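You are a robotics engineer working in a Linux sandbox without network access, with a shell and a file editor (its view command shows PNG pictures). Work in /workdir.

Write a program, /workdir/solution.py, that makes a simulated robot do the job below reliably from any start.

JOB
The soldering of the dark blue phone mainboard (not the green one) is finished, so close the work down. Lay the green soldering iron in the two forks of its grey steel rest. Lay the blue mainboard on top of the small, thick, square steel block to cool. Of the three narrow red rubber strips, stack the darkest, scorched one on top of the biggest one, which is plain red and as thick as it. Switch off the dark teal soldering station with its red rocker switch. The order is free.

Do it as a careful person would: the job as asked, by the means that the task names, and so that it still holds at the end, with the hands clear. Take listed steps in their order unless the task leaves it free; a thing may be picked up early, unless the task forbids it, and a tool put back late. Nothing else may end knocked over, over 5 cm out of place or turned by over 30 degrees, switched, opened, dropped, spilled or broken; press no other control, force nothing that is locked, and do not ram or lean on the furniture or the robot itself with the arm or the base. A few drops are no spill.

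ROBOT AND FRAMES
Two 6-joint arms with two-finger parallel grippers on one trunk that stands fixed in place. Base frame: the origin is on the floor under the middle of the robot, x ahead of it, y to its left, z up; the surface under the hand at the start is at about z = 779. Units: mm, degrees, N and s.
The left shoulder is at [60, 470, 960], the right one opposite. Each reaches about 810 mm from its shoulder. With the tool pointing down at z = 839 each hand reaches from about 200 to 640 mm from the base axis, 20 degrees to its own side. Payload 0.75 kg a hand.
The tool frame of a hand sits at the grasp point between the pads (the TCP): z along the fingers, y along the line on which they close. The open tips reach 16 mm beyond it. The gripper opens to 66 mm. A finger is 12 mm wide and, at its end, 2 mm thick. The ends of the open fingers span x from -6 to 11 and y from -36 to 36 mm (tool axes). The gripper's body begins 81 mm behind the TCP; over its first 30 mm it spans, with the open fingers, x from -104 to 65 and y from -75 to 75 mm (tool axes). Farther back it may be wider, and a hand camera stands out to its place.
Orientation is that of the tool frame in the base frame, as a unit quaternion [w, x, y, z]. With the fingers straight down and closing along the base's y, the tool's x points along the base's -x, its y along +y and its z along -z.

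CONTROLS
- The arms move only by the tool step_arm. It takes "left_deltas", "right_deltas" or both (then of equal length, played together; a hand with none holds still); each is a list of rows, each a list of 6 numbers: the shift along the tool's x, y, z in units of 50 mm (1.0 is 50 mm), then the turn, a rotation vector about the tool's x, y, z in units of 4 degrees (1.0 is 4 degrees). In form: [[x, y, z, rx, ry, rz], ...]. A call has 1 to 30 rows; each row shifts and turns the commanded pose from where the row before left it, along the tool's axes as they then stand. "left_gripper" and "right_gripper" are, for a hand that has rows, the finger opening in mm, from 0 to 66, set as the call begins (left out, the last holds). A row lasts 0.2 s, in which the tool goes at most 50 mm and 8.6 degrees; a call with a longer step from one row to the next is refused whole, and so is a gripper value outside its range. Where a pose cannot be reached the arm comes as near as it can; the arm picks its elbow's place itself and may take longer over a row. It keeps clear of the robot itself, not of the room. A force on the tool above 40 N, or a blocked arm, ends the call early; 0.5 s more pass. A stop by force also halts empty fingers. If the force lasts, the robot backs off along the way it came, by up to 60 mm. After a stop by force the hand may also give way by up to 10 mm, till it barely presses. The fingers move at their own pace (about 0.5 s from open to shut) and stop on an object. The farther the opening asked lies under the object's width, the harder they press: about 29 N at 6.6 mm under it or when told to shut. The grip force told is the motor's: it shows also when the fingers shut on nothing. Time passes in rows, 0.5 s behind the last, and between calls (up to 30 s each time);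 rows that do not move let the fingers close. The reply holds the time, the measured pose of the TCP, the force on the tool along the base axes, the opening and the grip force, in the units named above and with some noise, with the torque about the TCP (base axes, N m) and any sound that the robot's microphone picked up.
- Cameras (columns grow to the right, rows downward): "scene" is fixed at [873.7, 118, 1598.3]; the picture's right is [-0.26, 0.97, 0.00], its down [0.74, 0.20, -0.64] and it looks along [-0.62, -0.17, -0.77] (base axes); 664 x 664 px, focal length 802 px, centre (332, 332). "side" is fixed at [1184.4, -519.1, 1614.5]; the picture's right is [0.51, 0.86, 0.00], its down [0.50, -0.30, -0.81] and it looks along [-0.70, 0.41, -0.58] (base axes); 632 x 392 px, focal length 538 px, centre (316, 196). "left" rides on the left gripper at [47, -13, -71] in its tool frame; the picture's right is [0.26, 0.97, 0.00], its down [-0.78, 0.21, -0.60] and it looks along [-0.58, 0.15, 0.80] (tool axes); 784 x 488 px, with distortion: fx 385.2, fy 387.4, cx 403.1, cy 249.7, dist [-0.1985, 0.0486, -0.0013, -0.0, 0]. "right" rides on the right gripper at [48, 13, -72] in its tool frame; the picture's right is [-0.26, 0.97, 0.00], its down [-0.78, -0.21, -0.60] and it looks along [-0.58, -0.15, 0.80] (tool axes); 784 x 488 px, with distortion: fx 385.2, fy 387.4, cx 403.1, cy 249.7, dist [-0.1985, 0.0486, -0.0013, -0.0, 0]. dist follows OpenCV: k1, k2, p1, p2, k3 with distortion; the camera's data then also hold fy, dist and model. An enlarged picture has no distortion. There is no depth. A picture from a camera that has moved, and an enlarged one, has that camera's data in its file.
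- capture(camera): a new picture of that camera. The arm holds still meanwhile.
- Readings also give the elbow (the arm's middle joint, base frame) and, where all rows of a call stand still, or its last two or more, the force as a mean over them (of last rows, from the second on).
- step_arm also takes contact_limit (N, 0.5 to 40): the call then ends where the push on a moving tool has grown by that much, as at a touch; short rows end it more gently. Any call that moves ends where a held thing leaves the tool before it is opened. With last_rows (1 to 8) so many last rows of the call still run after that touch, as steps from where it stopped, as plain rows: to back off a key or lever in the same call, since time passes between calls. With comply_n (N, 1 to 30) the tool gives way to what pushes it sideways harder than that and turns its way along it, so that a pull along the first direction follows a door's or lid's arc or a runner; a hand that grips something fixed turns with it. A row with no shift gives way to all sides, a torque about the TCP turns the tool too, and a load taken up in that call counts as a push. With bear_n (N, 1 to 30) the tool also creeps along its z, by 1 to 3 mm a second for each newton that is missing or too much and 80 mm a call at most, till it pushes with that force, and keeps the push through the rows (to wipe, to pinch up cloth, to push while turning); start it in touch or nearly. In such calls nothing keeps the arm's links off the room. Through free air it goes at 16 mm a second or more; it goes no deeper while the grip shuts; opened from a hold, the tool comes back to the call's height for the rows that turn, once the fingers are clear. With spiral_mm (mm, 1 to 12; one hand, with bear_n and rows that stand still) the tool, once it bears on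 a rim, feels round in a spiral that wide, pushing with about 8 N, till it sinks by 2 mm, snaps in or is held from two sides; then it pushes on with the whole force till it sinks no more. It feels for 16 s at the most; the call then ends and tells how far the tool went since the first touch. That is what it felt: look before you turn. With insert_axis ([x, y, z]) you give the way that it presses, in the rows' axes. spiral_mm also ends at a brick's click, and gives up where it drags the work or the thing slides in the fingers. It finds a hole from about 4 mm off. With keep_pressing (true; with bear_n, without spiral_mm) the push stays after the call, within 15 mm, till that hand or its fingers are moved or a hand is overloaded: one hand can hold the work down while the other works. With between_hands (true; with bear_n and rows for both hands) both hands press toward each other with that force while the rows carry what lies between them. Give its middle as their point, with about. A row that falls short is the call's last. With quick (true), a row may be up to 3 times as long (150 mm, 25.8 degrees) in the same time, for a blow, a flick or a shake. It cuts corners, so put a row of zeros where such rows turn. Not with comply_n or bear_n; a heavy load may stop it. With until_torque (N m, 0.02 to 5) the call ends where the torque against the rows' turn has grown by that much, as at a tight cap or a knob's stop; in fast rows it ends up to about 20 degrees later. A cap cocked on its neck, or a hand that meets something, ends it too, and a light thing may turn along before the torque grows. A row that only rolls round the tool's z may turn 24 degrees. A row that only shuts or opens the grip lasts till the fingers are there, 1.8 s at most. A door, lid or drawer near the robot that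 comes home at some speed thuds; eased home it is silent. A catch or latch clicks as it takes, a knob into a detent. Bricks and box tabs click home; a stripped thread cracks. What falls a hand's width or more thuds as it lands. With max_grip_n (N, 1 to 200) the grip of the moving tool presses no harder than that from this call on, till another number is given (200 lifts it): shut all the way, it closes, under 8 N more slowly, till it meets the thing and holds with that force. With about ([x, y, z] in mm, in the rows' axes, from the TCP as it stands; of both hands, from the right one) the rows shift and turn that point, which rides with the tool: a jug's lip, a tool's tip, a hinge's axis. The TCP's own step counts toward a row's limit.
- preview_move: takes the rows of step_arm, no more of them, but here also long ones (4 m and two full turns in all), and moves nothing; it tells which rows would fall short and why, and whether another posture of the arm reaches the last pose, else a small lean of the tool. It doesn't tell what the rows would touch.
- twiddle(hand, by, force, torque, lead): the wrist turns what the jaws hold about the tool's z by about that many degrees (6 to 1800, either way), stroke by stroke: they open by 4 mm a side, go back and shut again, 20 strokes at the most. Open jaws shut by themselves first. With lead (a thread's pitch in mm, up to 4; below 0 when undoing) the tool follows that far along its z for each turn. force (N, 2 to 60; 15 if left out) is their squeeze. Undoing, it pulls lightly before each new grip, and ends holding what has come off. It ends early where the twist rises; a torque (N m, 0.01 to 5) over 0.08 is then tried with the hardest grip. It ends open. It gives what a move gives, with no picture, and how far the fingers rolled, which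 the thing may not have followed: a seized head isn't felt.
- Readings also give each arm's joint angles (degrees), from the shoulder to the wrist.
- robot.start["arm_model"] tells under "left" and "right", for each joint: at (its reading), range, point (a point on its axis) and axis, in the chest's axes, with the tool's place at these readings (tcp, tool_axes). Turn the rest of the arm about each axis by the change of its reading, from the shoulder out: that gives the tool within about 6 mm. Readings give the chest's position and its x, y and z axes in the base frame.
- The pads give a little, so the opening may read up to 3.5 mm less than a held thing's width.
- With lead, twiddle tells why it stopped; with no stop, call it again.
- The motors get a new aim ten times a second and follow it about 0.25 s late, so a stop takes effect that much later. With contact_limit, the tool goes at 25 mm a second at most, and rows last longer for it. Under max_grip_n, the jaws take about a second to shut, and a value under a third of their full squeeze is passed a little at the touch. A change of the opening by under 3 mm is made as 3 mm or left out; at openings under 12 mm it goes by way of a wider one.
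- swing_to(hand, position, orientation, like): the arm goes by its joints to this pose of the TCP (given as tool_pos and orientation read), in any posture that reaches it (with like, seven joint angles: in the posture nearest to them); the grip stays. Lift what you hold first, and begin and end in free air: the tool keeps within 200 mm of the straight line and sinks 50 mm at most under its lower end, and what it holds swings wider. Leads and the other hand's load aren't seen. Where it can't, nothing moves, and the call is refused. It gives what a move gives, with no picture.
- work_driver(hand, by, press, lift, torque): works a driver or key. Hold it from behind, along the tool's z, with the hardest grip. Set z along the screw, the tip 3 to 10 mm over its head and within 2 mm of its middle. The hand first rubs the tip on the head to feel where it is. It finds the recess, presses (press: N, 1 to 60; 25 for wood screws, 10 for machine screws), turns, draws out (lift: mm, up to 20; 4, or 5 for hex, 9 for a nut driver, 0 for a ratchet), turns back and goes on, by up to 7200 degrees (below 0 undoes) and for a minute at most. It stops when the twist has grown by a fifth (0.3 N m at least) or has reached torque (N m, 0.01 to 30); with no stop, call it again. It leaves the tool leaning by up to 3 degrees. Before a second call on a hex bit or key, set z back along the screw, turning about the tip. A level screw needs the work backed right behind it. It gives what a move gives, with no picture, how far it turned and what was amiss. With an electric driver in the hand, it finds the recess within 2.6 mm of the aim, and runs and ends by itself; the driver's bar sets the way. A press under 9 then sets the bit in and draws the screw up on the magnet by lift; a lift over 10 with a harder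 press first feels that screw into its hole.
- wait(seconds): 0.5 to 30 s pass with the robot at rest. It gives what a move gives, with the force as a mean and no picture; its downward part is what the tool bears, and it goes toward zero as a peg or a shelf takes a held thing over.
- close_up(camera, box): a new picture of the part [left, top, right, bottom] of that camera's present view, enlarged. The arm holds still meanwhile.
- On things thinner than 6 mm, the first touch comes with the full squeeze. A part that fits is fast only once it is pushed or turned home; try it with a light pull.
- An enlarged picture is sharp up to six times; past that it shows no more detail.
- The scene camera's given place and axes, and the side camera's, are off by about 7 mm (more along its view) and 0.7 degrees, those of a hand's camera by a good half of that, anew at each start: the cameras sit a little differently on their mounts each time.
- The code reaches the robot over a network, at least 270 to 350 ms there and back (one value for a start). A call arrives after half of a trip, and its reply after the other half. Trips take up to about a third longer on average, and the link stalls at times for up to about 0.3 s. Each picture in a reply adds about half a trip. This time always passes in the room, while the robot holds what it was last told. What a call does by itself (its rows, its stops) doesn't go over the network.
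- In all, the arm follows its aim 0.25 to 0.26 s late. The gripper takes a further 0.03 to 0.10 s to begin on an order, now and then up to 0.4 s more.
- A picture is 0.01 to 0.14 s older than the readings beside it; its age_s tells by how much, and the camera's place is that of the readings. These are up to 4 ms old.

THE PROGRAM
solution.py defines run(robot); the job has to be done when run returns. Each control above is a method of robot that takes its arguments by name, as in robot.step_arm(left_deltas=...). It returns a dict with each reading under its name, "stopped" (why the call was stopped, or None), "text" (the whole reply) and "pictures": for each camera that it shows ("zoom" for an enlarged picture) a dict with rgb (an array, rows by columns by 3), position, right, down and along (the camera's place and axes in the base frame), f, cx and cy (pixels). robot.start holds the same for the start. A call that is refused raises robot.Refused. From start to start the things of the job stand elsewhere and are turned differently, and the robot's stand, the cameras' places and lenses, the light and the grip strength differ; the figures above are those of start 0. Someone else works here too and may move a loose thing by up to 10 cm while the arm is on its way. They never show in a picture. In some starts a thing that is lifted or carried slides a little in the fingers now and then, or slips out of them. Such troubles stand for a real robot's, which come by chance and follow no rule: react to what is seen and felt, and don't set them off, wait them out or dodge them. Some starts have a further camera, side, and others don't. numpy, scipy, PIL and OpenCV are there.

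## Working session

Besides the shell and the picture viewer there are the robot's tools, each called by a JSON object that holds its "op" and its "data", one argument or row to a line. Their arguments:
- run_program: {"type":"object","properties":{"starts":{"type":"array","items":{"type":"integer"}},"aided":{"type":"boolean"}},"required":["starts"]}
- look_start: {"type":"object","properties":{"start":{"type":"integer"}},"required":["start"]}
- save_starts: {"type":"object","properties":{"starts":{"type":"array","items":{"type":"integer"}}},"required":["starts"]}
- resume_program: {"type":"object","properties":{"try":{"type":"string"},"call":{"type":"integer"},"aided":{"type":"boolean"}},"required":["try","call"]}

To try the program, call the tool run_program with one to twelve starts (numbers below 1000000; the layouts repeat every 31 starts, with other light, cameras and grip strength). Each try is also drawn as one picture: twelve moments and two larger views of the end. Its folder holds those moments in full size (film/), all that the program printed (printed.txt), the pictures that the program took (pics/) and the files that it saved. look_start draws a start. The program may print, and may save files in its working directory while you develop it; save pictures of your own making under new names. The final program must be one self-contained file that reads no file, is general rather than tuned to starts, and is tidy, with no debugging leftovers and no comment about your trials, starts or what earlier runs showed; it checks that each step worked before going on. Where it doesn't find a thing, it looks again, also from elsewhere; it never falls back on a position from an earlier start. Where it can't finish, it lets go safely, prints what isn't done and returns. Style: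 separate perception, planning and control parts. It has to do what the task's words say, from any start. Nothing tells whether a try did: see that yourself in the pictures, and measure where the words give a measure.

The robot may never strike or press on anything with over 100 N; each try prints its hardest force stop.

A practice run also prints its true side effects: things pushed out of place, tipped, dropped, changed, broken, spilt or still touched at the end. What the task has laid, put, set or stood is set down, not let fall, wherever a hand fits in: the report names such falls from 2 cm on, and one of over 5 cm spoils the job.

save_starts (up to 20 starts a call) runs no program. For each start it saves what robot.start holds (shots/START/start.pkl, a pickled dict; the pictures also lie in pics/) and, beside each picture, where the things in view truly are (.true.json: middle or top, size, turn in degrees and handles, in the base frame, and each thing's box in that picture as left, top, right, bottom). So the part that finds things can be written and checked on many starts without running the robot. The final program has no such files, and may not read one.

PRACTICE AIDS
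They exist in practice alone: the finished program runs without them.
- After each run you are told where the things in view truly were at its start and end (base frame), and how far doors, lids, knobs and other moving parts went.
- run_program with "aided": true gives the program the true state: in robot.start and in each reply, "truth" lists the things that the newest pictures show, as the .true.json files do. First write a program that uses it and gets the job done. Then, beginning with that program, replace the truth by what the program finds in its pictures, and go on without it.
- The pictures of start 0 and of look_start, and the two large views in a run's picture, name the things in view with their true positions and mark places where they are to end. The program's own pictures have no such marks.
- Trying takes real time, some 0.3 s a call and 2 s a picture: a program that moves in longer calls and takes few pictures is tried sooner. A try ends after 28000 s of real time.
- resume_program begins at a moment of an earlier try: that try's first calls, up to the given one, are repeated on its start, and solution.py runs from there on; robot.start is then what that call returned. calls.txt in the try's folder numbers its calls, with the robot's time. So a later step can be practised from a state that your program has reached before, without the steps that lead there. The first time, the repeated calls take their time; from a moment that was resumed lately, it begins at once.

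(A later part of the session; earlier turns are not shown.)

{"op": "run_program", "data": {
  "starts": [0],
  "aided": true
}}

```text
start 0: the program ran to its end; ended at 414 s after 220 calls; force stops 0; side effects: camera bit tipped; picture: runs/008_start0/film.png
truly, at the start (base frame, mm): soldering iron middle [321.0, 3.0, 795.0], turned -101.0 degrees; iron rest top [347.0, -155.0, 804.0], turned -90.0 degrees; blue phone mainboard middle [324.0, 135.0, 790.0], turned -90.0 degrees; steel bench block middle [331.0, 217.0, 793.0], turned -90.0 degrees; scorched rubber block middle [361.0, 125.0, 792.0], turned -90.0 degrees; long rubber block middle [417.0, 225.0, 787.0], turned 0.0 degrees; soldering station switch middle [606.0, -118.0, 830.0], turned to 12.0 degrees (shut -12.0, open 12.0); iron rest middle [347.0, -155.0, 800.0], turned 0.0 degrees; wide rubber offcut middle [390.0, -54.0, 785.0], turned 0.0 degrees; flat file middle [412.0, -52.0, 789.0], turned -83.0 degrees; tin heat shield middle [392.0, 23.0, 788.0], turned -90.0 degrees; tweezers arm middle [411.0, 23.0, 793.0], turned to -0.0 degrees (shut 0.0, open 5.0); curved tweezers middle [413.0, 32.0, 792.0], turned -55.0 degrees; black key flex middle [441.0, -50.0, 783.0], turned -94.0 degrees; red soldering pad middle [372.0, 70.0, 785.0], turned -92.0 degrees; charging board middle [353.0, 264.0, 781.0], turned -28.0 degrees
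truly, at the end (base frame, mm): soldering iron middle [345.0, -133.0, 813.0], turned -90.0 degrees; iron rest top [347.0, -155.0, 804.0], turned -90.0 degrees; blue phone mainboard middle [332.0, 217.0, 805.0], turned -90.0 degrees; steel bench block middle [331.0, 218.0, 793.0], turned -91.0 degrees; scorched rubber block middle [417.0, 227.0, 794.0], turned -2.0 degrees; long rubber block middle [418.0, 225.0, 787.0], turned 0.0 degrees; soldering station switch middle [606.0, -118.0, 830.0], turned to -12.0 degrees (shut -12.0, open 12.0); heating plate switch middle [357.0, -582.0, 827.0], turned to -12.0 degrees (shut -12.0, open 12.0); heating plate dial middle [355.0, -515.0, 836.0], turned to 0.0 degrees (shut 0.0, open 240.0); charger switch middle [540.0, 575.0, 987.0], turned to -12.0 degrees (shut -12.0, open 12.0); cut piece of backlight plate middle [312.0, 470.0, 780.0], turned -24.0 degrees; earbud case lid middle [368.0, 416.0, 823.0], turned to -0.0 degrees (shut 0.0, open 105.0); motors drawer middle [127.0, -851.0, 844.0], slid to 0.0 (shut 0.0, open 110.0); sponge middle [375.0, 770.0, 792.0]; screen heating plate middle [450.0, -540.0, 806.0], turned -90.0 degrees; earbud charging case middle [368.0, 416.0, 808.0], turned -112.0 degrees
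truly, parts that move: soldering station switch turns from -12 (shut) to 12 (open) degrees: 12 at the start, -12 to 12 on the way, -12 at the end; tweezers arm turns from 0 (shut) to 5 (open) degrees: -0 at the start, -0 to -0 on the way, -0 at the end; heating plate switch turns from -12 (shut) to 12 (open) degrees: -12 at the start, -12 to -12 on the way, -12 at the end; heating plate dial turns from 0 (shut) to 240 (open) degrees: 0 at the start, 0 to 0 on the way, 0 at the end; charger switch turns from -12 (shut) to 12 (open) degrees: -12 at the start, -12 to -12 on the way, -12 at the end; earbud case lid turns from 0 (shut) to 105 (open) degrees: -0 at the start, -0 to -0 on the way, -0 at the end; curing box lid turns from 0 (shut) to 100 (open) degrees: -0 at the start, -0 to -0 on the way, -0 at the end; curing box button slides from 0 (shut) to 2 (open) mm: -0 at the start, -0 to -0 on the way, -0 at the end
Trouble: the iron rest is not where it was
Trouble: the right arm stopped short: stopped in row 12 (right hand): the held thing left the tool; the commanded pose is now the measured one
Trouble: the left arm stopped short: stopped in row 6 (left hand): the held thing left the tool; the commanded pose is now the measured one
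Trouble: the fingers missed the scorched strip
All done.
```

```bash
cd /workdir && cat runs/008_start0/notes.txt | cut -c1-170
```

```text
20 calib left [(104, 119), (108, 121), (109, 134), (83, 105)] [ 1.5  0.2  0.2 -4.1 -1.9  3.6] [ 7.4  3.6  0.9  0.7  0.5 -0.2]
31 calib right [(104, 119), (108, 121), (116, 134), (90, 105), (72, 90), (68, 80), (68, 82), (26, 45)] [-0.4  0.3 -0.3  0.7  1.4 -0.7] [ 4.2 -4.   1.2  0.7  0.5 -0.7]
31   first soldering iron [313.3 -24.2 793.6] yaw -103 tilt 0 score 0.66 shown 1.00 (0.77 0.76 0.99)
31   first iron rest [ 343.5 -155.9  783.1] yaw 90 tilt 0 score 0.46 shown 1.00 (0.72 0.66 0.80)
31   first scorched strip [359.3 124.2 793.4] yaw 88 tilt 0 score 0.75 shown 1.00 (0.86 0.85 0.95)
31   first biggest strip [418.8 223.3 791.6] yaw 176 tilt 0 score 0.69 shown 1.00 (0.85 0.84 0.90)
31   first blue mainboard [324.3 134.2 790.6] yaw 90 tilt 0 score 0.58 shown 1.00 (0.86 0.84 0.74)
31   first steel block [331.5 215.6 802.2] yaw -0 tilt 0 score 0.73 shown 1.00 (0.88 0.74 0.98)
31   first station's rocker [ 606.1 -121.9  833.4] yaw 0 tilt 0 score 0.50 shown 1.00 (0.84 0.76 0.69)
31   grip Grip(hand='right', hold=array([ 0. ,  0. , -8.5]), facing=-1, lean=0) [0. 0. 0. 0.]
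33   confirm soldering iron [314.3 -22.2 794.6] yaw 79 tilt 0 score 0.72 shown 1.00 (0.81 0.82 1.00)
33   grip Grip(hand='right', hold=array([10. ,  0. , -8.5]), facing=1, lean=0) [0.8 1.7 0.6 0.6]
36   confirm soldering iron [314.9 -19.4 788.3] yaw 79 tilt 5 score 0.62 shown 1.00 (0.87 0.52 1.00)
36   confirm soldering iron [314.8 -20.1 787.3] yaw 79 tilt 5 score 0.95 shown 0.77 (0.96 0.97 1.00)
36   placed [136.4  28.9 -21.8  11.    5.3]
41   down [-2.1  0.  -6.1 -0.2  0.5 -0.1]
42   confirm soldering iron [314.8 -19.  788. ] yaw 79 tilt 5 score 0.91 shown 0.75 (0.93 0.96 1.00)
43   shut 10.6 29.1
47   held soldering iron [ 345.2 -110.4  834.2] yaw 88 tilt 8 score 0.97 shown 0.69 (0.98 0.99 1.00)
47   hold [12.3  2.1 -1.5] 10.6
47   peek iron rest [ 345.6 -154.6  782.8] yaw 91 tilt 0 score 0.12 shown 0.39 (0.64 0.57 0.26)
47   confirm iron rest [ 345.6 -154.6  782.8] yaw 91 tilt 0 score 0.12 shown 0.39 (0.64 0.57 0.26)
51   put [ 1.4 -0.3 -6.1 -0.  -0.   0.3] 10.6
53 TROUBLE the iron rest is not where it was
62   search iron rest [ 343.4 -156.1  783.5] yaw 89 tilt 0 score 0.49 shown 1.00 (0.79 0.64 0.80)
62   grip Grip(hand='right', hold=array([ 0. ,  0. , -8.5]), facing=1, lean=0) [0. 0. 0. 0.]
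65   confirm soldering iron [312.  -22.1 787.7] yaw -103 tilt 11 score 0.79 shown 1.00 (0.87 0.86 1.00)
65   grip Grip(hand='right', hold=array([-10. ,   0. ,  -8.5]), facing=-1, lean=0) [1.2 0.9 2.3 1.9]
67   confirm soldering iron [313.1 -21.9 787.8] yaw -100 tilt 9 score 0.76 shown 1.00 (0.86 0.85 0.98)
67   confirm soldering iron [313.3 -22.4 787.1] yaw -101 tilt 9 score 0.96 shown 0.74 (0.97 0.99 1.00)
67   placed [133.9  31.6 -22.7   9.9   9.5]
72   down [ 0.5 -1.3 -5.6 -0.3  0.  -0.2]
73   confirm soldering iron [313.3 -21.9 787.2] yaw -100 tilt 10 score 0.96 shown 0.75 (0.97 0.98 1.00)
74   shut 10.6 29.0
75 STOP stopped in row 12 (right hand): the held thing left the tool; the commanded pose is now the measured one []
75 TROUBLE the right arm stopped short: stopped in row 12 (right hand): the held thing left the tool; the commanded pose is now the measured one
85   search soldering iron [312.1 -21.8 789.7] yaw 78 tilt 4 score 0.82 shown 1.00 (0.87 0.90 1.00)
85   grip Grip(hand='right', hold=array([ 0. ,  0. , -8.5]), facing=1, lean=0) [0. 0. 0. 0.]
88   confirm soldering iron [314.1 -18.3 785.2] yaw 79 tilt 10 score 0.79 shown 1.00 (0.87 0.85 1.00)
88   grip Grip(hand='right', hold=array([10. ,  0. , -8.5]), facing=1, lean=0) [1.  2.1 0.7 0.6]
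90   confirm soldering iron [314.8 -18.7 788.1] yaw 78 tilt 6 score 0.83 shown 1.00 (0.87 0.93 0.99)
90   confirm soldering iron [315.2 -18.6 787.6] yaw 78 tilt 6 score 0.94 shown 0.76 (0.95 0.97 1.00)
90   placed [137.2  29.9 -22.4  11.    6.4]
96   down [-1.   1.2 -5.4  0.2  0.1  0.1]
97   confirm soldering iron [316.2 -18.8 787.7] yaw 78 tilt 6 score 0.91 shown 0.77 (0.93 0.96 1.00)
98   shut 10.6 28.6
102   held soldering iron [ 344.1 -108.3  837.2] yaw 91 tilt 6 score 0.98 shown 0.63 (0.99 0.99 1.00)
102   hold [ 9.5 -0.2 -3.7] 10.6
102   peek iron rest [ 344.4 -155.1  783.5] yaw 89 tilt 0 score 0.12 shown 0.39 (0.60 0.63 0.26)
104   held soldering iron [ 343.8 -155.8  836.3] yaw 90 tilt 6 score 0.99 shown 0.64 (1.00 0.99 1.00)
104   hold [ 9.3  0.2 -3.6] 10.6
106   put [ 0.3  0.2  1.7 -0.1 -0.1  0.1] 10.6
111   confirm soldering iron [ 342.9 -158.7  812.3] yaw 90 tilt 0 score 0.61 shown 1.00 (0.74 0.72 1.00)
111   confirm soldering iron [ 343.5 -155.7  806.6] yaw 89 tilt 2 score 0.51 shown 1.00 (0.82 0.38 1.00)
111   placed [ 0.4 -0.1 -3.9  0.6  2.2]
113   marks [[ 602.9 -120.3  833.4]
 [ 608.7 -120.5  833.4]]
113 glow 0.7026259245144892
113   lit True
115   marks [[ 603.8 -119.4  833.4]
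 [ 609.8 -119.9  833.4]]
115   ring [ 601.3 -120.4  835.8] 0.44246798207905835
119   press 3 [-0.4 -1.  -0.3 -0.3  0.5 -0.1] 
120   press 7 [-0.4 -1.   1.1 -0.3  0.5 -0.1] 
121   press 11 [-0.9 -1.4  3.8 -0.4  0.6 -0.1] click
124   marks [[ 599.7 -119.6  833.4]
 [ 608.3 -119.4  833.4]]
124 glow 0.2822324676842163
124   grip Grip(hand='left', hold=array([-33. ,   0. ,  -6.5]), facing=1, lean=0) [5.6 5.6 5.6 3.4 5.6 0.  5.6]
129   confirm scorched strip [361.6 128.6 797.9] yaw 89 tilt 0 score 0.64 shown 1.00 (0.81 0.82 0.88)
129   grip Grip(hand='left', hold=array([11. ,  0. , -6.5]), facing=-1, lean=0) [1.8 1.9 1.7 1.6 1.5 0.9 1.8]
131   confirm scorched strip [361.6 128.9 797.6] yaw 89 tilt 4 score 0.59 shown 1.00 (0.81 0.76 0.85)
131   confirm scorched strip [361.7 127.9 796.4] yaw 89 tilt 4 score 0.64 shown 1.00 (0.84 0.81 0.86)
131   placed [50.3 98.3 -2.  87.   3.8]
134   down [ 0.8  0.  -0.2  0.   0.1 -0.2]
135   confirm scorched strip [362.5 128.6 797.4] yaw 89 tilt 4 score 0.65 shown 1.00 (0.84 0.77 0.91)
136   shut 29.3 12.2
139   held scorched strip [395.  177.7 828.5] yaw 176 tilt 3 score 0.70 shown 0.93 (0.89 0.74 0.93)
139   hold [12.  -0.1 -2.5] 24.3
139   peek biggest strip [416.5 223.9 791.7] yaw 175 tilt 0 score 0.69 shown 0.36 (0.93 0.86 0.81)
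139   confirm biggest strip [416.5 223.9 791.7] yaw 175 tilt 0 score 0.69 shown 0.36 (0.93 0.86 0.81)
141   held scorched strip [415.8 223.5 832.9] yaw 176 tilt 3 score 0.73 shown 0.94 (0.90 0.78 0.93)
141   hold [12.1 -0.6 -2.9] 24.3
143   put [-1.  -0.5  1.9  0.1  0.   0. ] 24.3
148   confirm scorched strip [414.9 226.5 799.7] yaw 175 tilt 6 score 0.78 shown 1.00 (0.92 0.90 0.90)
148   confirm scorched strip [414.  226.4 803.4] yaw 176 tilt 3 score 0.63 shown 1.00 (0.83 0.71 0.91)
148   placed [ 2.7 -2.3  3.7  0.6  3.1]
148   grip Grip(hand='left', hold=array([ 0,  0, -5]), facing=-1, lean=0) [0. 0. 0. 0. 0.]
150   confirm blue mainboard [323.7 139.6 790.3] yaw 87 tilt 0 score 0.67 shown 1.00 (0.97 0.97 0.71)
150   grip Grip(hand='left', hold=array([ 0,  0, -5]), facing=-1, lean=0) [0.5 0.5 0.8 0.6 1.1]
152   confirm blue mainboard [323.5 138.5 789.4] yaw 88 tilt 1 score 0.67 shown 1.00 (0.93 0.93 0.75)
152   confirm blue mainboard [323.2 138.3 790.5] yaw 87 tilt 1 score 0.71 shown 1.00 (0.97 0.97 0.74)
152   placed [ -8.  -77.1 -14.7   2.2   1. ]
157   down [ 0.4  0.3 -3.6  0.1 -0.   0.1]
158   confirm blue mainboard [323.4 138.5 790.5] yaw 88 tilt 1 score 0.62 shown 1.00 (0.98 0.98 0.64)
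159   shut 40.6 14.5
161 STOP stopped in row 6 (left hand): the held thing left the tool; the commanded pose is now the measured one []
161 TROUBLE the left arm stopped short: stopped in row 6 (left hand): the held thing left the tool; the commanded pose is now the measured one
170   search blue mainboard [304.5 166.9 790.1] yaw -93 tilt 0 score 0.37 shown 1.00 (0.68 0.53 0.75)
170   grip Grip(hand='left', hold=array([ 0,  0, -5]), facing=1, lean=0) [0. 0. 0. 0. 0.]
173   confirm blue mainboard [302.1 166.5 791.5] yaw 90 tilt 0 score 0.53 shown 1.00 (0.94 0.89 0.61)
173   grip Grip(hand='left', hold=array([ 0,  0, -5]), facing=-1, lean=0) [0.1 0.3 0.2 0.4 1.3]
175   confirm blue mainboard [302.  166.8 792.1] yaw 90 tilt 1 score 0.58 shown 1.00 (0.95 0.94 0.63)
175   confirm blue mainboard [301.8 166.7 792. ] yaw 90 tilt 1 score 0.58 shown 1.00 (0.97 0.97 0.61)
175   placed [-29.5 -48.8 -12.1   0.4   1. ]
181   down [ 0.1 -0.7 -0.8  0.1 -0.  -0.1]
182   confirm blue mainboard [301.6 166.2 791.1] yaw 91 tilt 1 score 0.53 shown 1.00 (0.97 0.95 0.56)
183   shut 40.6 13.3
186   held blue mainboard [270.6 212.8 825.4] yaw 90 tilt 2 score 0.35 shown 0.97 (0.90 0.74 0.45)
186   hold [ 1.8 -0.8 -4.3] 40.6
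186   peek steel block [331.5 219.2 802.1] yaw -2 tilt 0 score 0.75 shown 0.86 (0.96 0.94 0.81)
186   confirm steel block [331.5 219.2 802.1] yaw -2 tilt 0 score 0.75 shown 0.86 (0.96 0.94 0.81)
188   held blue mainboard [330.1 220.3 825.1] yaw 90 tilt 2 score 0.43 shown 0.97 (0.98 0.98 0.44)
188   hold [ 0.8 -1.1 -5.1] 40.6
191   put [ 1.   0.7 -1.1 -0.   0.1  0. ] 40.6
196   confirm blue mainboard [332.9 217.8 806.2] yaw 90 tilt 0 score 0.49 shown 1.00 (0.85 0.83 0.64)
196   confirm blue mainboard [331.6 218.1 805.5] yaw 90 tilt 2 score 0.42 shown 1.00 (0.78 0.75 0.63)
196   placed [ 0.1 -1.1  1.4  2.4  1.6]
199   final soldering iron [ 342.  -159.4  807.6] yaw 88 tilt 2 score 0.70 shown 1.00 (0.79 0.82 1.00)
200   final scorched strip [413.9 226.3 801.8] yaw 175 tilt 3 score 0.24 shown 1.00 (0.63 0.06 0.87)
201   final blue mainboard [335.  217.1 804.7] yaw 91 tilt 2 score 0.43 shown 1.00 (0.79 0.67 0.68)
201   grip Grip(hand='left', hold=array([ 0. ,  0. , -6.5]), facing=-1, lean=0) [0. 0. 0. 0. 0. 0. 0.]
204   confirm scorched strip [415.  226.1 801.9] yaw 175 tilt 6 score 0.78 shown 1.00 (0.92 0.90 0.91)
204   grip Grip(hand='left', hold=array([ 0. ,  0. , -6.5]), facing=-1, lean=0) [1.6 1.5 1.8 1.3 1.9 1.2 2.1]
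206   confirm scorched strip [413.7 226.5 806.5] yaw 175 tilt 1 score 0.65 shown 1.00 (0.85 0.83 0.85)
206   confirm scorched strip [413.2 224.6 806.5] yaw 175 tilt 1 score 0.76 shown 0.94 (0.92 0.90 0.88)
206   placed [ 3.  -2.4  6.8  0.2  1.1]
209   down [ 1.2  0.1  0.9  0.2 -0.2  0.2]
210   confirm scorched strip [416.6 226.2 805.1] yaw 175 tilt 1 score 0.58 shown 1.00 (0.83 0.75 0.83)
211   shut 0.0 9.2
212 TROUBLE the fingers missed the scorched strip
213   grip Grip(hand='left', hold=array([ 0.,  0., -8.]), facing=-1, lean=0) [0. 0. 0. 0. 0. 0. 0.]
215   confirm scorched strip [417.  225.1 801. ] yaw 175 tilt 6 score 0.78 shown 1.00 (0.91 0.91 0.91)
215   grip Grip(hand='left', hold=array([ 0.,  0., -8.]), facing=-1, lean=0) [1.7 1.6 1.8 1.5 2.  1.3 2.2]
217   confirm scorched strip [416.  224.8 804.1] yaw 175 tilt 2 score 0.70 shown 1.00 (0.85 0.90 0.88)
217   confirm scorched strip [415.7 224.3 804.4] yaw 175 tilt 2 score 0.73 shown 0.97 (0.89 0.88 0.88)
217   placed [ 0.5 -0.9  4.4  0.3  1.6]
```

View /workdir/runs/008_start0/film.png

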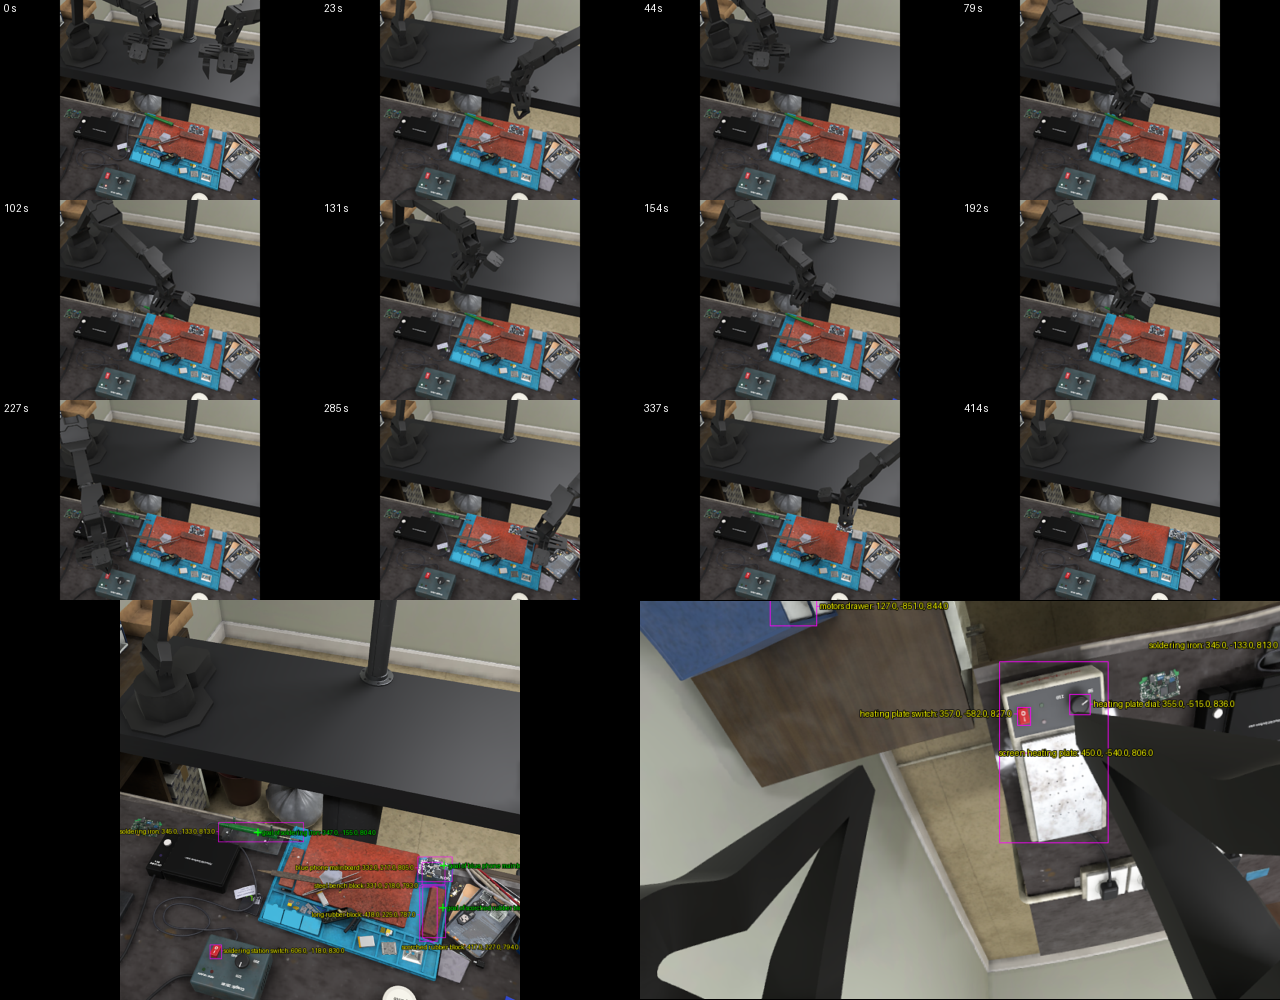

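```bash
cd /workdir && cat mk.sh && wc -l src/*.py && cat src/10_geometry.py src/20_hands.py
```

```text
#!/bin/sh
cd /workdir; cat src/[1-6]*.py src/99* > solution.py; python3 -m py_compile solution.py
  193 src/10_geometry.py
  317 src/20_hands.py
  326 src/30_things.py
   70 src/35_eyes.py
  145 src/40_planning.py
  139 src/50_control.py
  291 src/60_job.py
   37 src/99_log.py
 1518 total
"""Closes down a soldering bench: iron into its rest, strip onto strip, board onto block, station off.

Units are mm and degrees, in the robot's base frame. The parts, in order:
geometry, perception (where the hands are, where the things are), planning, control, the job.
"""
from collections import Counter
from contextlib import suppress
from dataclasses import astuple, dataclass, replace
from itertools import product

import cv2
import numpy as np
from scipy.ndimage import gaussian_filter1d, map_coordinates, maximum_filter1d, minimum_filter1d
from scipy.optimize import least_squares
from scipy.spatial.transform import Rotation

HANDS = ("left", "right")
BENCH_Z = 780.0
MAT_Z = BENCH_Z + 3.0
PAD_Z = MAT_Z + 5.0
WORK_AREA = (200, 700, -350, 350)       # the part of the bench within reach: x from, to, y from, to
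TIP = 16.0                              # the fingertips reach this far beyond the TCP
OPEN = 66.0
UP = np.array([0.0, 0.0, 1.0])


class Failed(Exception):
    """A step did not work out."""


# ======================================================================================
# Geometry
# ======================================================================================

def turn(vector):
    """Rotation matrix of a rotation vector in degrees."""
    return cv2.Rodrigues(np.radians(np.asarray(vector, float)))[0]


def turn_vector(matrix):
    return Rotation.from_matrix(matrix).as_rotvec(degrees=True)


def wrap(angle, period=360.0):
    return (angle + period / 2) % period - period / 2


def direction(yaw):
    return np.array([np.cos(np.radians(yaw)), np.sin(np.radians(yaw)), 0.0])


def bearing(vector):
    return float(np.degrees(np.arctan2(vector[1], vector[0])))


def unit(vectors):
    return vectors / np.linalg.norm(vectors, axis=-1, keepdims=True)


@dataclass
class Pose:
    p: np.ndarray
    R: np.ndarray

    def __matmul__(self, other):
        return Pose(self.p + self.R @ other.p, self.R @ other.R)

    def inverse(self):
        return Pose(-self.R.T @ self.p, self.R.T)

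    def outer(self, points):
        return np.asarray(points) @ self.R.T + self.p

    def inner(self, points):
        return (np.asarray(points) - self.p) @ self.R

    def nudged(self, step):
        """Shifted by step[:3] and turned about its own origin by step[3:], in outer axes."""
        return Pose(self.p + step[:3], turn(step[3:]) @ self.R)

    def minus(self, other):
        return np.r_[self.p - other.p, turn_vector(self.R @ other.R.T)]

    def shifted(self, shift):
        return Pose(self.p + shift, self.R)


def tool_pose(position, heading, lean=0.0):
    """Fingers down, the hand's camera facing `heading`; `lean` swings the fingers that way."""
    return Pose(np.array(position, float),
                turn(heading * UP) @ turn([0, -lean, 0]) @ np.diag([-1.0, 1.0, -1.0]))


def nearest_rotation(columns):
    u, _, vt = np.linalg.svd(np.array(columns, float).T)
    return u @ vt


@dataclass
class View:
    """A picture with its camera. `hidden` marks the pixels that show the robot itself."""
    rgb: np.ndarray
    pose: Pose
    focal: np.ndarray
    centre: np.ndarray
    distortion: np.ndarray
    hidden: np.ndarray = None

    @classmethod
    def of(cls, picture):
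        axes = nearest_rotation([picture["right"], picture["down"], picture["along"]])
        return cls(np.ascontiguousarray(picture["rgb"]), Pose(np.array(picture["position"], float), axes),
                   np.array([picture["f"], picture.get("fy", picture["f"])]),
                   np.array([picture["cx"], picture["cy"]]),
                   np.array(picture.get("dist", np.zeros(5)), float))

    def at(self, pose):
        return replace(self, pose=pose)

    def balanced(self, gains):
        return replace(self, rgb=np.uint8(np.clip(self.rgb * gains, 0, 255)))

    def free(self):
        """1 where a pixel shows the room, 0 on the robot and along the border."""
        free = np.ones(self.rgb.shape[:2], np.uint8) if self.hidden is None else np.uint8(~self.hidden)
        free[[0, -1]] = free[:, [0, -1]] = 0
        return free

    def pixels(self, slopes):
        x, y = slopes[..., 0], slopes[..., 1]
        k1, k2, p1, p2, k3 = self.distortion
        r2 = x * x + y * y
        gain = 1 + r2 * (k1 + r2 * (k2 + r2 * k3))
        bent = np.stack([x * gain + 2 * p1 * x * y + p2 * (r2 + 2 * x * x),
                         y * gain + 2 * p2 * x * y + p1 * (r2 + 2 * y * y)], -1)
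        return bent * self.focal + self.centre

    def project(self, points):
        local = self.pose.inner(points)
        return self.pixels(np.clip(local[..., :2] / np.maximum(local[..., 2:], 1e-3), -3, 3))

    def rays(self, pixels):
        pixels = np.asarray(pixels, float)
        slopes = (pixels - self.centre) / self.focal
        for _ in range(25):
            slopes = slopes + (pixels - self.pixels(slopes)) / self.focal
        return unit(np.concatenate([slopes, np.ones_like(slopes[..., :1])], -1) @ self.pose.R.T)

    def lift(self, points, z):
        """The points at height z that the camera sees in line with the given ones."""
        sight = np.asarray(points, float) - self.pose.p
        return self.pose.p + sight * ((np.asarray(z) - self.pose.p[2]) / sight[..., 2])[..., None]


class Chain:
    """The joints of one arm."""

    def __init__(self, model, chest):
        self.used = [i for i, axis in enumerate(model["axis"]) if np.any(axis)]
        self.home = np.array(model["at"])[self.used]
        self.limits = np.array(model["range"])[self.used]
        self.axes = unit(np.array(model["axis"])[self.used])
        self.pivots = np.array(model["point"])[self.used] + chest
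        self.tool = Pose(np.array(model["tcp"]) + chest, nearest_rotation(model["tool_axes"]))

    def forward(self, joints):
        """The tool's pose, and the joints' pivots and axes."""
        link, pivots, axes = Pose(np.zeros(3), np.eye(3)), [], []
        for axis, pivot, angle in zip(self.axes, self.pivots, joints - self.home):
            pivots.append(link.outer(pivot))
            axes.append(link.R @ axis)
            rotation = turn(axis * angle)
            link = link @ Pose(pivot - rotation @ pivot, rotation)
        return link @ self.tool, np.array(pivots), np.array(axes)

    def pose(self, joints):
        return self.forward(joints)[0]

    def jacobian(self, joints, point):
        _, pivots, axes = self.forward(joints)
        return np.r_[np.radians(np.cross(axes, point - pivots)).T, axes.T]

    def solve(self, goal, joints):
        """The joints nearest the given ones that bring the tool to `goal`, or None."""
        for _ in range(80):
            pose = self.pose(joints)
            error = goal.minus(pose)
            if np.abs(error).max() < 1e-3:
                inside = (joints > self.limits[:, 0] + 2) & (joints < self.limits[:, 1] - 2)
                return joints if inside.all() else None
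            step = np.linalg.lstsq(self.jacobian(joints, pose.p), error, rcond=None)[0]
            joints = joints + step * min(1.0, 15 / np.abs(step).max())
        return None


# ======================================================================================
# Perception: where the hands truly are
# ======================================================================================

# One finger in tool axes, y counted outward from the face of its pad.
FINGER_OUTLINE = np.array([[12.7, 14.9, -12], [7.9, 0, TIP], [-2.6, 0, 15.4], [-18.6, 4.4, -30]])
FINGER_PARTS = (
    np.array([[8, 0, TIP], [-3, 0, TIP], [14, 18, -17], [-40, 4, -60], [16, 14, -45], [-30, 30, -30]]),
    np.array([[21, 18, -19], [23, 24, -30], [23, 70, -30], [-40, 70, -10], [-40, 10, -60], [20, 16, -45]]),
)


def finger(points, opening, side):
    return (points + [0, opening / 2, 0]) * [1, side, 1]


def sample(image, pixels):
    return map_coordinates(image, [pixels[..., 1], pixels[..., 0]], order=1, mode="nearest")


def finger_mask(view, opening):
    """The pixels that the fingers cover; the view's pose is in tool axes."""
    mask = np.zeros(view.rgb.shape[:2], np.uint8)
    for side in (-1, 1):
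        for part in FINGER_PARTS:
            local = view.pose.inner(finger(part, opening, side))
            hull = cv2.convexHull(np.float32(local[:, :2] / np.maximum(local[:, 2:], 5)))[:, 0]
            rim = np.concatenate([np.linspace(a, b, 30) for a, b in zip(hull, np.roll(hull, -1, 0))])
            cv2.fillPoly(mask, [np.int32(view.pixels(np.clip(rim, -1.6, 1.6)))], 1)
    return cv2.dilate(mask, np.ones((7, 7))) > 0


def fit_mount(views, opening):
    """The camera's true pose in tool axes, from the dark fingers' outline in several pictures."""
    view = views[0]
    brightest = np.max([v.rgb.max(2) for v in views], 0).astype(np.float32) + 8
    shares = np.linspace(0.2, 0.95, 14), np.linspace(0.2, 0.8, 5), np.linspace(0.06, 0.9, 18)
    points, tangents = [], []
    for side in (-1, 1):
        corners = finger(FINGER_OUTLINE, opening, side)
        for a, b, share in zip(corners, corners[1:], shares):
            points += [a + s * (b - a) for s in share]
            tangents += [-side * unit(b - a)] * len(share)
    points, tangents = np.array(points), np.array(tangents)

    def outline(camera):
        pixels = camera.project(points)
        along = unit(camera.project(points + 0.1 * tangents) - pixels)
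        return pixels, np.stack([along[:, 1], -along[:, 0]], -1)

    def misfit(step, found):
        camera = view.at(view.pose.nudged(step))
        planes = unit(np.cross(points - camera.pose.p, tangents))
        return view.focal[0] * (planes * (found @ camera.pose.R.T)).sum(1)

    grid = np.mgrid[-12:13, -12:13, -22:23:2].reshape(3, -1).T @ view.pose.R.T
    pixels, outward = view.project(points - grid[:, None]), 4 * outline(view)[1]
    soft = cv2.GaussianBlur(np.log(brightest), (0, 0), 2.5)
    contrast = np.clip(sample(soft, pixels + outward) - sample(soft, pixels - outward), -1, 1)
    step = np.r_[grid[contrast.mean(1).argmax()], 0, 0, 0]
    sharp = cv2.GaussianBlur(brightest, (0, 0), 0.8)
    rows = np.arange(len(points))
    for span in (8, 4):
        pixels, outward = outline(view.at(view.pose.nudged(step)))
        offsets = np.arange(-span, span + 0.1, 0.25)
        scan, outward = pixels[:, None] + offsets[:, None] * outward[:, None], outward[:, None]
        rise = sample(sharp, scan + outward) - sample(sharp, scan - outward)
        relative = rise / sample(sharp, scan - 3 * outward)
        best = (rise * (np.abs(offsets - offsets[relative.argmax(1), None]) <= 1.5)).argmax(1)
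        edge = scan[rows, best]
        good = (relative[rows, best] > 0.15) & (edge[:, 1] < len(sharp) - 5)
        found = view.rays(edge) @ view.pose.R
        step = least_squares(lambda s: np.r_[misfit(s, found)[good] / 0.5, s[:3] / 6, s[3:] / 0.45],
                             step, loss="soft_l1").x
    if (good & (np.abs(misfit(step, found)) < 1)).mean() < 0.7:
        return None
    return view.pose.nudged(step)


@dataclass
class Plan:
    """Pictures redrawn as seen from straight above: rows run along x, columns along y."""
    rgb: np.ndarray
    seen: np.ndarray
    corner: np.ndarray
    cell: float

    @classmethod
    def of(cls, views, area, z, cell, reach=np.inf):
        """Later views are drawn over earlier ones."""
        x, y = np.meshgrid(np.arange(area[0], area[1], cell), np.arange(area[2], area[3], cell), indexing="ij")
        points = np.dstack([x, y, np.full(x.shape, float(z))])
        rgb, seen = np.zeros(points.shape, np.uint8), np.zeros(x.shape, bool)
        for view in views:
            sight = points - view.pose.p
            distance = np.linalg.norm(sight, axis=2)
            u, v = np.float32(view.project(points)).transpose(2, 0, 1)
            blur = 0.33 * cell * view.focal[0] / abs(sight[0, 0, 2])
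            source = cv2.GaussianBlur(view.rgb, (0, 0), blur) if blur > 0.5 else view.rgb
            good = (cv2.remap(view.free(), u, v, cv2.INTER_NEAREST) > 0) & (sight @ view.pose.R[:, 2] > 0.5 * distance)
            good &= (distance < reach) & (-sight[..., 2] > 0.35 * distance)
            rgb[good] = cv2.remap(source, u, v, cv2.INTER_LINEAR)[good]
            seen |= good
        return cls(rgb, seen, np.array([area[0], area[2], z], float), cell)

    def cells(self, points):
        return (np.asarray(points)[..., :2] - self.corner[:2]) / self.cell

    def points(self, cells):
        cells = np.asarray(cells, float)
        return self.corner + np.concatenate([cells * self.cell, np.zeros_like(cells[..., :1])], -1)

    def grid(self):
        return self.points(np.moveaxis(np.indices(self.seen.shape), 0, -1))

    def smooth(self, image, sigma):
        """Blurs over the seen cells only; sigma is in mm."""
        seen = np.float32(self.seen).reshape(self.seen.shape + (1,) * (image.ndim - 2))
        weight = cv2.GaussianBlur(seen, (0, 0), sigma / self.cell).reshape(seen.shape)
        return cv2.GaussianBlur(np.float32(image) * seen, (0, 0), sigma / self.cell) / (weight + 1e-4)

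    def texture(self):
        root = np.sqrt(np.float32(self.rgb) + 4)
        return (self.smooth(root, 0.8 * self.cell) - self.smooth(root, 5 * self.cell)) * self.seen[..., None]


class Landmarks:
    """Distinct patches of the bench in the scene camera's pictures, to be found again by the hands."""
    HEIGHT = PAD_Z - 2
    COARSE, FINE = (2.0, 10, 32), (0.5, 12, 16)     # cell in mm; half patch and search in cells

    def __init__(self, views, area):
        self.area, self.eye = area, views[0]
        self.plans = {cell: Plan.of(views, area, self.HEIGHT, cell) for cell, _, _ in (self.COARSE, self.FINE)}
        self.textures = {cell: plan.texture() for cell, plan in self.plans.items()}
        plan, texture = self.plans[self.FINE[0]], self.textures[self.FINE[0]]
        strength = sum(cv2.cornerMinEigenVal(layer, 13) for layer in cv2.split(texture))
        strength *= cv2.erode(np.uint8(plan.seen), np.ones((41, 41)), borderValue=0)
        rows, columns = np.array(strength.shape) // 16
        tiles = strength[:rows * 16, :columns * 16].reshape(rows, 16, columns, 16).swapaxes(1, 2)
        tiles = tiles.reshape(rows, columns, -1)
        peak = tiles.max(2)
        i, j = np.nonzero(peak > np.percentile(peak[peak > 0], 35))
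        cells = (16 * np.c_[i, j] + np.c_[divmod(tiles.argmax(2)[i, j], 16)]) // 4 * 4
        self.points = plan.points(cells)
        self.on_pad = cv2.blur(np.float32(reddish(plan.rgb)), (25, 25))[tuple(cells.T)] > 0.9

    def match(self, view, level, most):
        """Which landmarks the view shows, and at which pixels."""
        cell, half, search = level
        plan, rim = Plan.of([view], self.area, self.HEIGHT, cell, reach=450), half + search
        texture = np.pad(plan.texture(), ((rim, rim), (rim, rim), (0, 0)))
        whole = np.pad(cv2.erode(np.uint8(plan.seen), np.ones((2 * half + 1,) * 2), borderValue=0), search)
        cells = np.rint(plan.cells(self.points)).astype(int)
        chosen = np.nonzero(((cells >= half) & (cells < np.array(plan.seen.shape) - half)).all(1))[0]
        chosen = chosen[whole[tuple(cells[chosen].T + search)] > 0]
        chosen = chosen[np.linspace(0, len(chosen) - 1, min(most, len(chosen))).astype(int)]
        found, places = [], []
        for k in chosen:
            i, j = cells[k]
            patch = self.textures[cell][i - half:i + half + 1, j - half:j + half + 1]
            score = cv2.matchTemplate(texture[i:i + 2 * rim + 1, j:j + 2 * rim + 1], patch, cv2.TM_CCOEFF_NORMED)
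            peak = sharp_peak(score * whole[i:i + 2 * search + 1, j:j + 2 * search + 1])
            if peak is not None:
                found.append(k)
                places.append(plan.points(cells[k] + peak - search))
        return np.array(found, int), view.project(np.reshape(places, (-1, 3)))


def sharp_peak(score):
    """Where a correlation has its peak, to a fraction of a cell, if that is high and sharp."""
    i, j = np.unravel_index(score.argmax(), score.shape)
    near = score[max(i - 1, 0):i + 2, max(j - 1, 0):j + 2]
    if score[i, j] < 0.55 or near.shape != (3, 3) or near.min() <= 0:
        return None
    mixed = (near[0, 2] + near[2, 0] - near[0, 0] - near[2, 2]) / 4
    bend = np.array([[2 * near[1, 1] - near[0, 1] - near[2, 1], mixed],
                     [mixed, 2 * near[1, 1] - near[1, 0] - near[1, 2]]])
    if np.linalg.eigvalsh(bend)[0] < 0.015:
        return None
    return [i, j] + np.linalg.solve(bend, [near[2, 1] - near[0, 1], near[1, 2] - near[1, 0]]) / 2


@dataclass
class Shot:
    hand: str
    joints: np.ndarray
    view: View
    marks: np.ndarray
    pixels: np.ndarray
    agreed: int = 0


class Localiser:
    """Adjusts the scene camera's pose, the joints' offsets, the landmarks' heights and the
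    pose of every hand picture together, so that pictures and joint readings agree."""
    SCENE_ERROR = np.array([7, 7, 7, 0.7, 0.7, 0.7])
    OFFSET_ERROR = np.array([1, 1, 1, 3, 3, 3])
    SHOT_ERROR = np.array([0.8, 0.8, 0.8, 0.15, 0.15, 0.15])
    STEPS = 1e-3 * np.eye(6)

    def __init__(self, landmarks, chains):
        self.landmarks, self.chains = landmarks, chains
        self.mounts, self.shots = {}, []
        self.offsets = {hand: np.zeros(6) for hand in HANDS}
        self.scene_step = np.zeros(6)
        self.rises = np.where(landmarks.on_pad, 0.0, MAT_Z + 1 - PAD_Z)

    def scene_pose(self):
        return self.landmarks.eye.pose.nudged(self.scene_step)

    def points(self, scene_step, rises):
        """The landmarks in space. Their rises over the pad scale with the camera's height."""
        told = self.landmarks.eye.pose
        eye = self.landmarks.eye.at(told.nudged(scene_step))
        heights = PAD_Z + rises * (eye.pose.p[2] - PAD_Z) / (told.p[2] - PAD_Z)
        return eye.lift(eye.pose.outer(told.inner(self.landmarks.points)), heights)

    def camera_pose(self, hand, joints):
        return self.chains[hand].pose(joints + self.offsets[hand]) @ self.mounts[hand]

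    def on_map(self, view):
        """The view's camera in the frame of the landmarks, which is that of the scene camera as told."""
        told, true = self.landmarks.eye.pose, self.scene_pose()
        pose = told @ true.inverse() @ view.pose
        aim = view.lift(view.pose.p + view.rays(view.centre * [1, 0.5]), PAD_Z)
        mapped = told.outer(true.inner(aim))
        stretch = (PAD_Z - told.p[2]) / (mapped[2] - told.p[2])
        return view.at(Pose(told.p + stretch * (pose.p - told.p), pose.R))

    def rough(self, view):
        """The view, moved so that its large features fall on the map's."""
        marks, pixels = self.landmarks.match(view, Landmarks.COARSE, 200)
        if len(marks) < 10:
            return None
        points = self.landmarks.points[marks]
        seen = view.lift(view.pose.p + view.rays(pixels), Landmarks.HEIGHT)
        good = cv2.estimateAffine2D(np.float32(points[:, :2]), np.float32(seen[:, :2]),
                                    ransacReprojThreshold=7.0)[1][:, 0] > 0
        if good.sum() < 10:
            return None
        points, pixels = points[good], pixels[good]
        spread = 4 * view.focal[0] / np.linalg.norm(points - view.pose.p, axis=1, keepdims=True)

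        def misfit(step):
            errors = (view.at(view.pose.nudged(step)).project(points) - pixels) / spread
            return np.r_[errors.ravel(), step[:3] / 20, step[3:] / 5]
        return view.at(view.pose.nudged(least_squares(misfit, np.zeros(6), loss="cauchy").x))

    def add(self, hand, joints, view):
        """Takes in a hand's picture, and returns it as a shot with the camera's true pose."""
        view = view.at(self.camera_pose(hand, joints))
        shot = Shot(hand, joints, view, np.zeros(0, int), np.zeros((0, 2)))
        known = any(s.hand == hand for s in self.shots)
        guess = self.on_map(view) if known else self.rough(self.on_map(view))
        if guess is None:
            return shot
        shot.marks, shot.pixels = self.landmarks.match(guess, Landmarks.FINE, 320)
        if len(shot.marks) < (40 if known else 80):
            return shot
        if not known:
            shot.view = view.at(view.pose.nudged(guess.pose.minus(self.on_map(view).pose)))
        self.shots.append(shot)
        self.adjust(4 if known else 10)
        return shot

    def adjust(self, rounds):
        """Gauss-Newton steps with soft limits on outliers; the heights are eliminated first."""
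        size = 18 + 6 * len(self.shots)
        on_pad = self.landmarks.on_pad
        for left in range(rounds, 0, -1):
            softness = max(1.0, 1.6 ** (left - 4))
            points = self.points(self.scene_step, self.rises)
            moved = [self.points(self.scene_step + step, self.rises) for step in self.STEPS]
            raised = self.points(self.scene_step, self.rises + 1e-3)
            prior = 1 / np.r_[self.SCENE_ERROR, self.OFFSET_ERROR, self.OFFSET_ERROR] ** 2
            normal, slope = np.diag(np.r_[prior, np.zeros(size - 18)]), np.zeros(size)
            slope[:18] = prior * np.r_[self.scene_step, self.offsets["left"], self.offsets["right"]]
            excess = self.rises - np.where(on_pad, 0, MAT_Z + 1 - PAD_Z)
            stiffness = 1 / (np.where(on_pad, 0.4 * softness, 5.0) ** 2 + excess ** 2)
            pull, coupling = stiffness * excess, np.zeros((len(points), size))
            for n, shot in enumerate(self.shots):
                view, k, own = shot.view, shot.marks, 18 + 6 * n + np.arange(6)
                pixels = view.project(points[k])
                noise = np.hypot(0.4, 0.25 * view.focal[0] / np.linalg.norm(points[k] - view.pose.p, axis=1))
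                misses = np.linalg.norm(pixels - shot.pixels, axis=1) / noise
                shot.agreed = int((misses < 2).sum())
                weight = (1 / noise / np.sqrt(1 + 0.5 * (misses / softness) ** 2))[:, None]
                errors = (pixels - shot.pixels) * weight
                trials = [view.project(m[k]) for m in moved]
                trials += [view.at(view.pose.nudged(step)).project(points[k]) for step in self.STEPS]
                by_pose = np.stack([(t - pixels) * 1e3 * weight for t in trials], -1)
                by_rise = (view.project(raised[k]) - pixels) * 1e3 * weight
                index = np.r_[0:6, own]
                normal[np.ix_(index, index)] += np.einsum("nij,nik->jk", by_pose, by_pose)
                slope[index] += np.einsum("nij,ni->j", by_pose, errors)
                coupling[np.ix_(k, index)] += np.einsum("nij,ni->nj", by_pose, by_rise)
                stiffness[k] += (by_rise ** 2).sum(1)
                pull[k] += (by_rise * errors).sum(1)

                arm = self.chains[shot.hand].jacobian(shot.joints + self.offsets[shot.hand], view.pose.p)
                by_joint = np.c_[-arm, np.eye(6)] / self.SHOT_ERROR[:, None]
                errors = view.pose.minus(self.camera_pose(shot.hand, shot.joints)) / self.SHOT_ERROR
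                index = np.r_[6 + 6 * HANDS.index(shot.hand) + np.arange(6), own]
                normal[np.ix_(index, index)] += by_joint.T @ by_joint
                slope[index] += by_joint.T @ errors
            step = -np.linalg.solve(normal - coupling.T @ (coupling / stiffness[:, None]),
                                    slope - coupling.T @ (pull / stiffness))
            self.rises -= (pull + coupling @ step) / stiffness
            scene, left_arm, right_arm, *shots = step.reshape(-1, 6)
            self.scene_step += scene
            self.offsets["left"] += left_arm
            self.offsets["right"] += right_arm
            for shot, change in zip(self.shots, shots):
                shot.view = shot.view.at(shot.view.pose.nudged(change))
```

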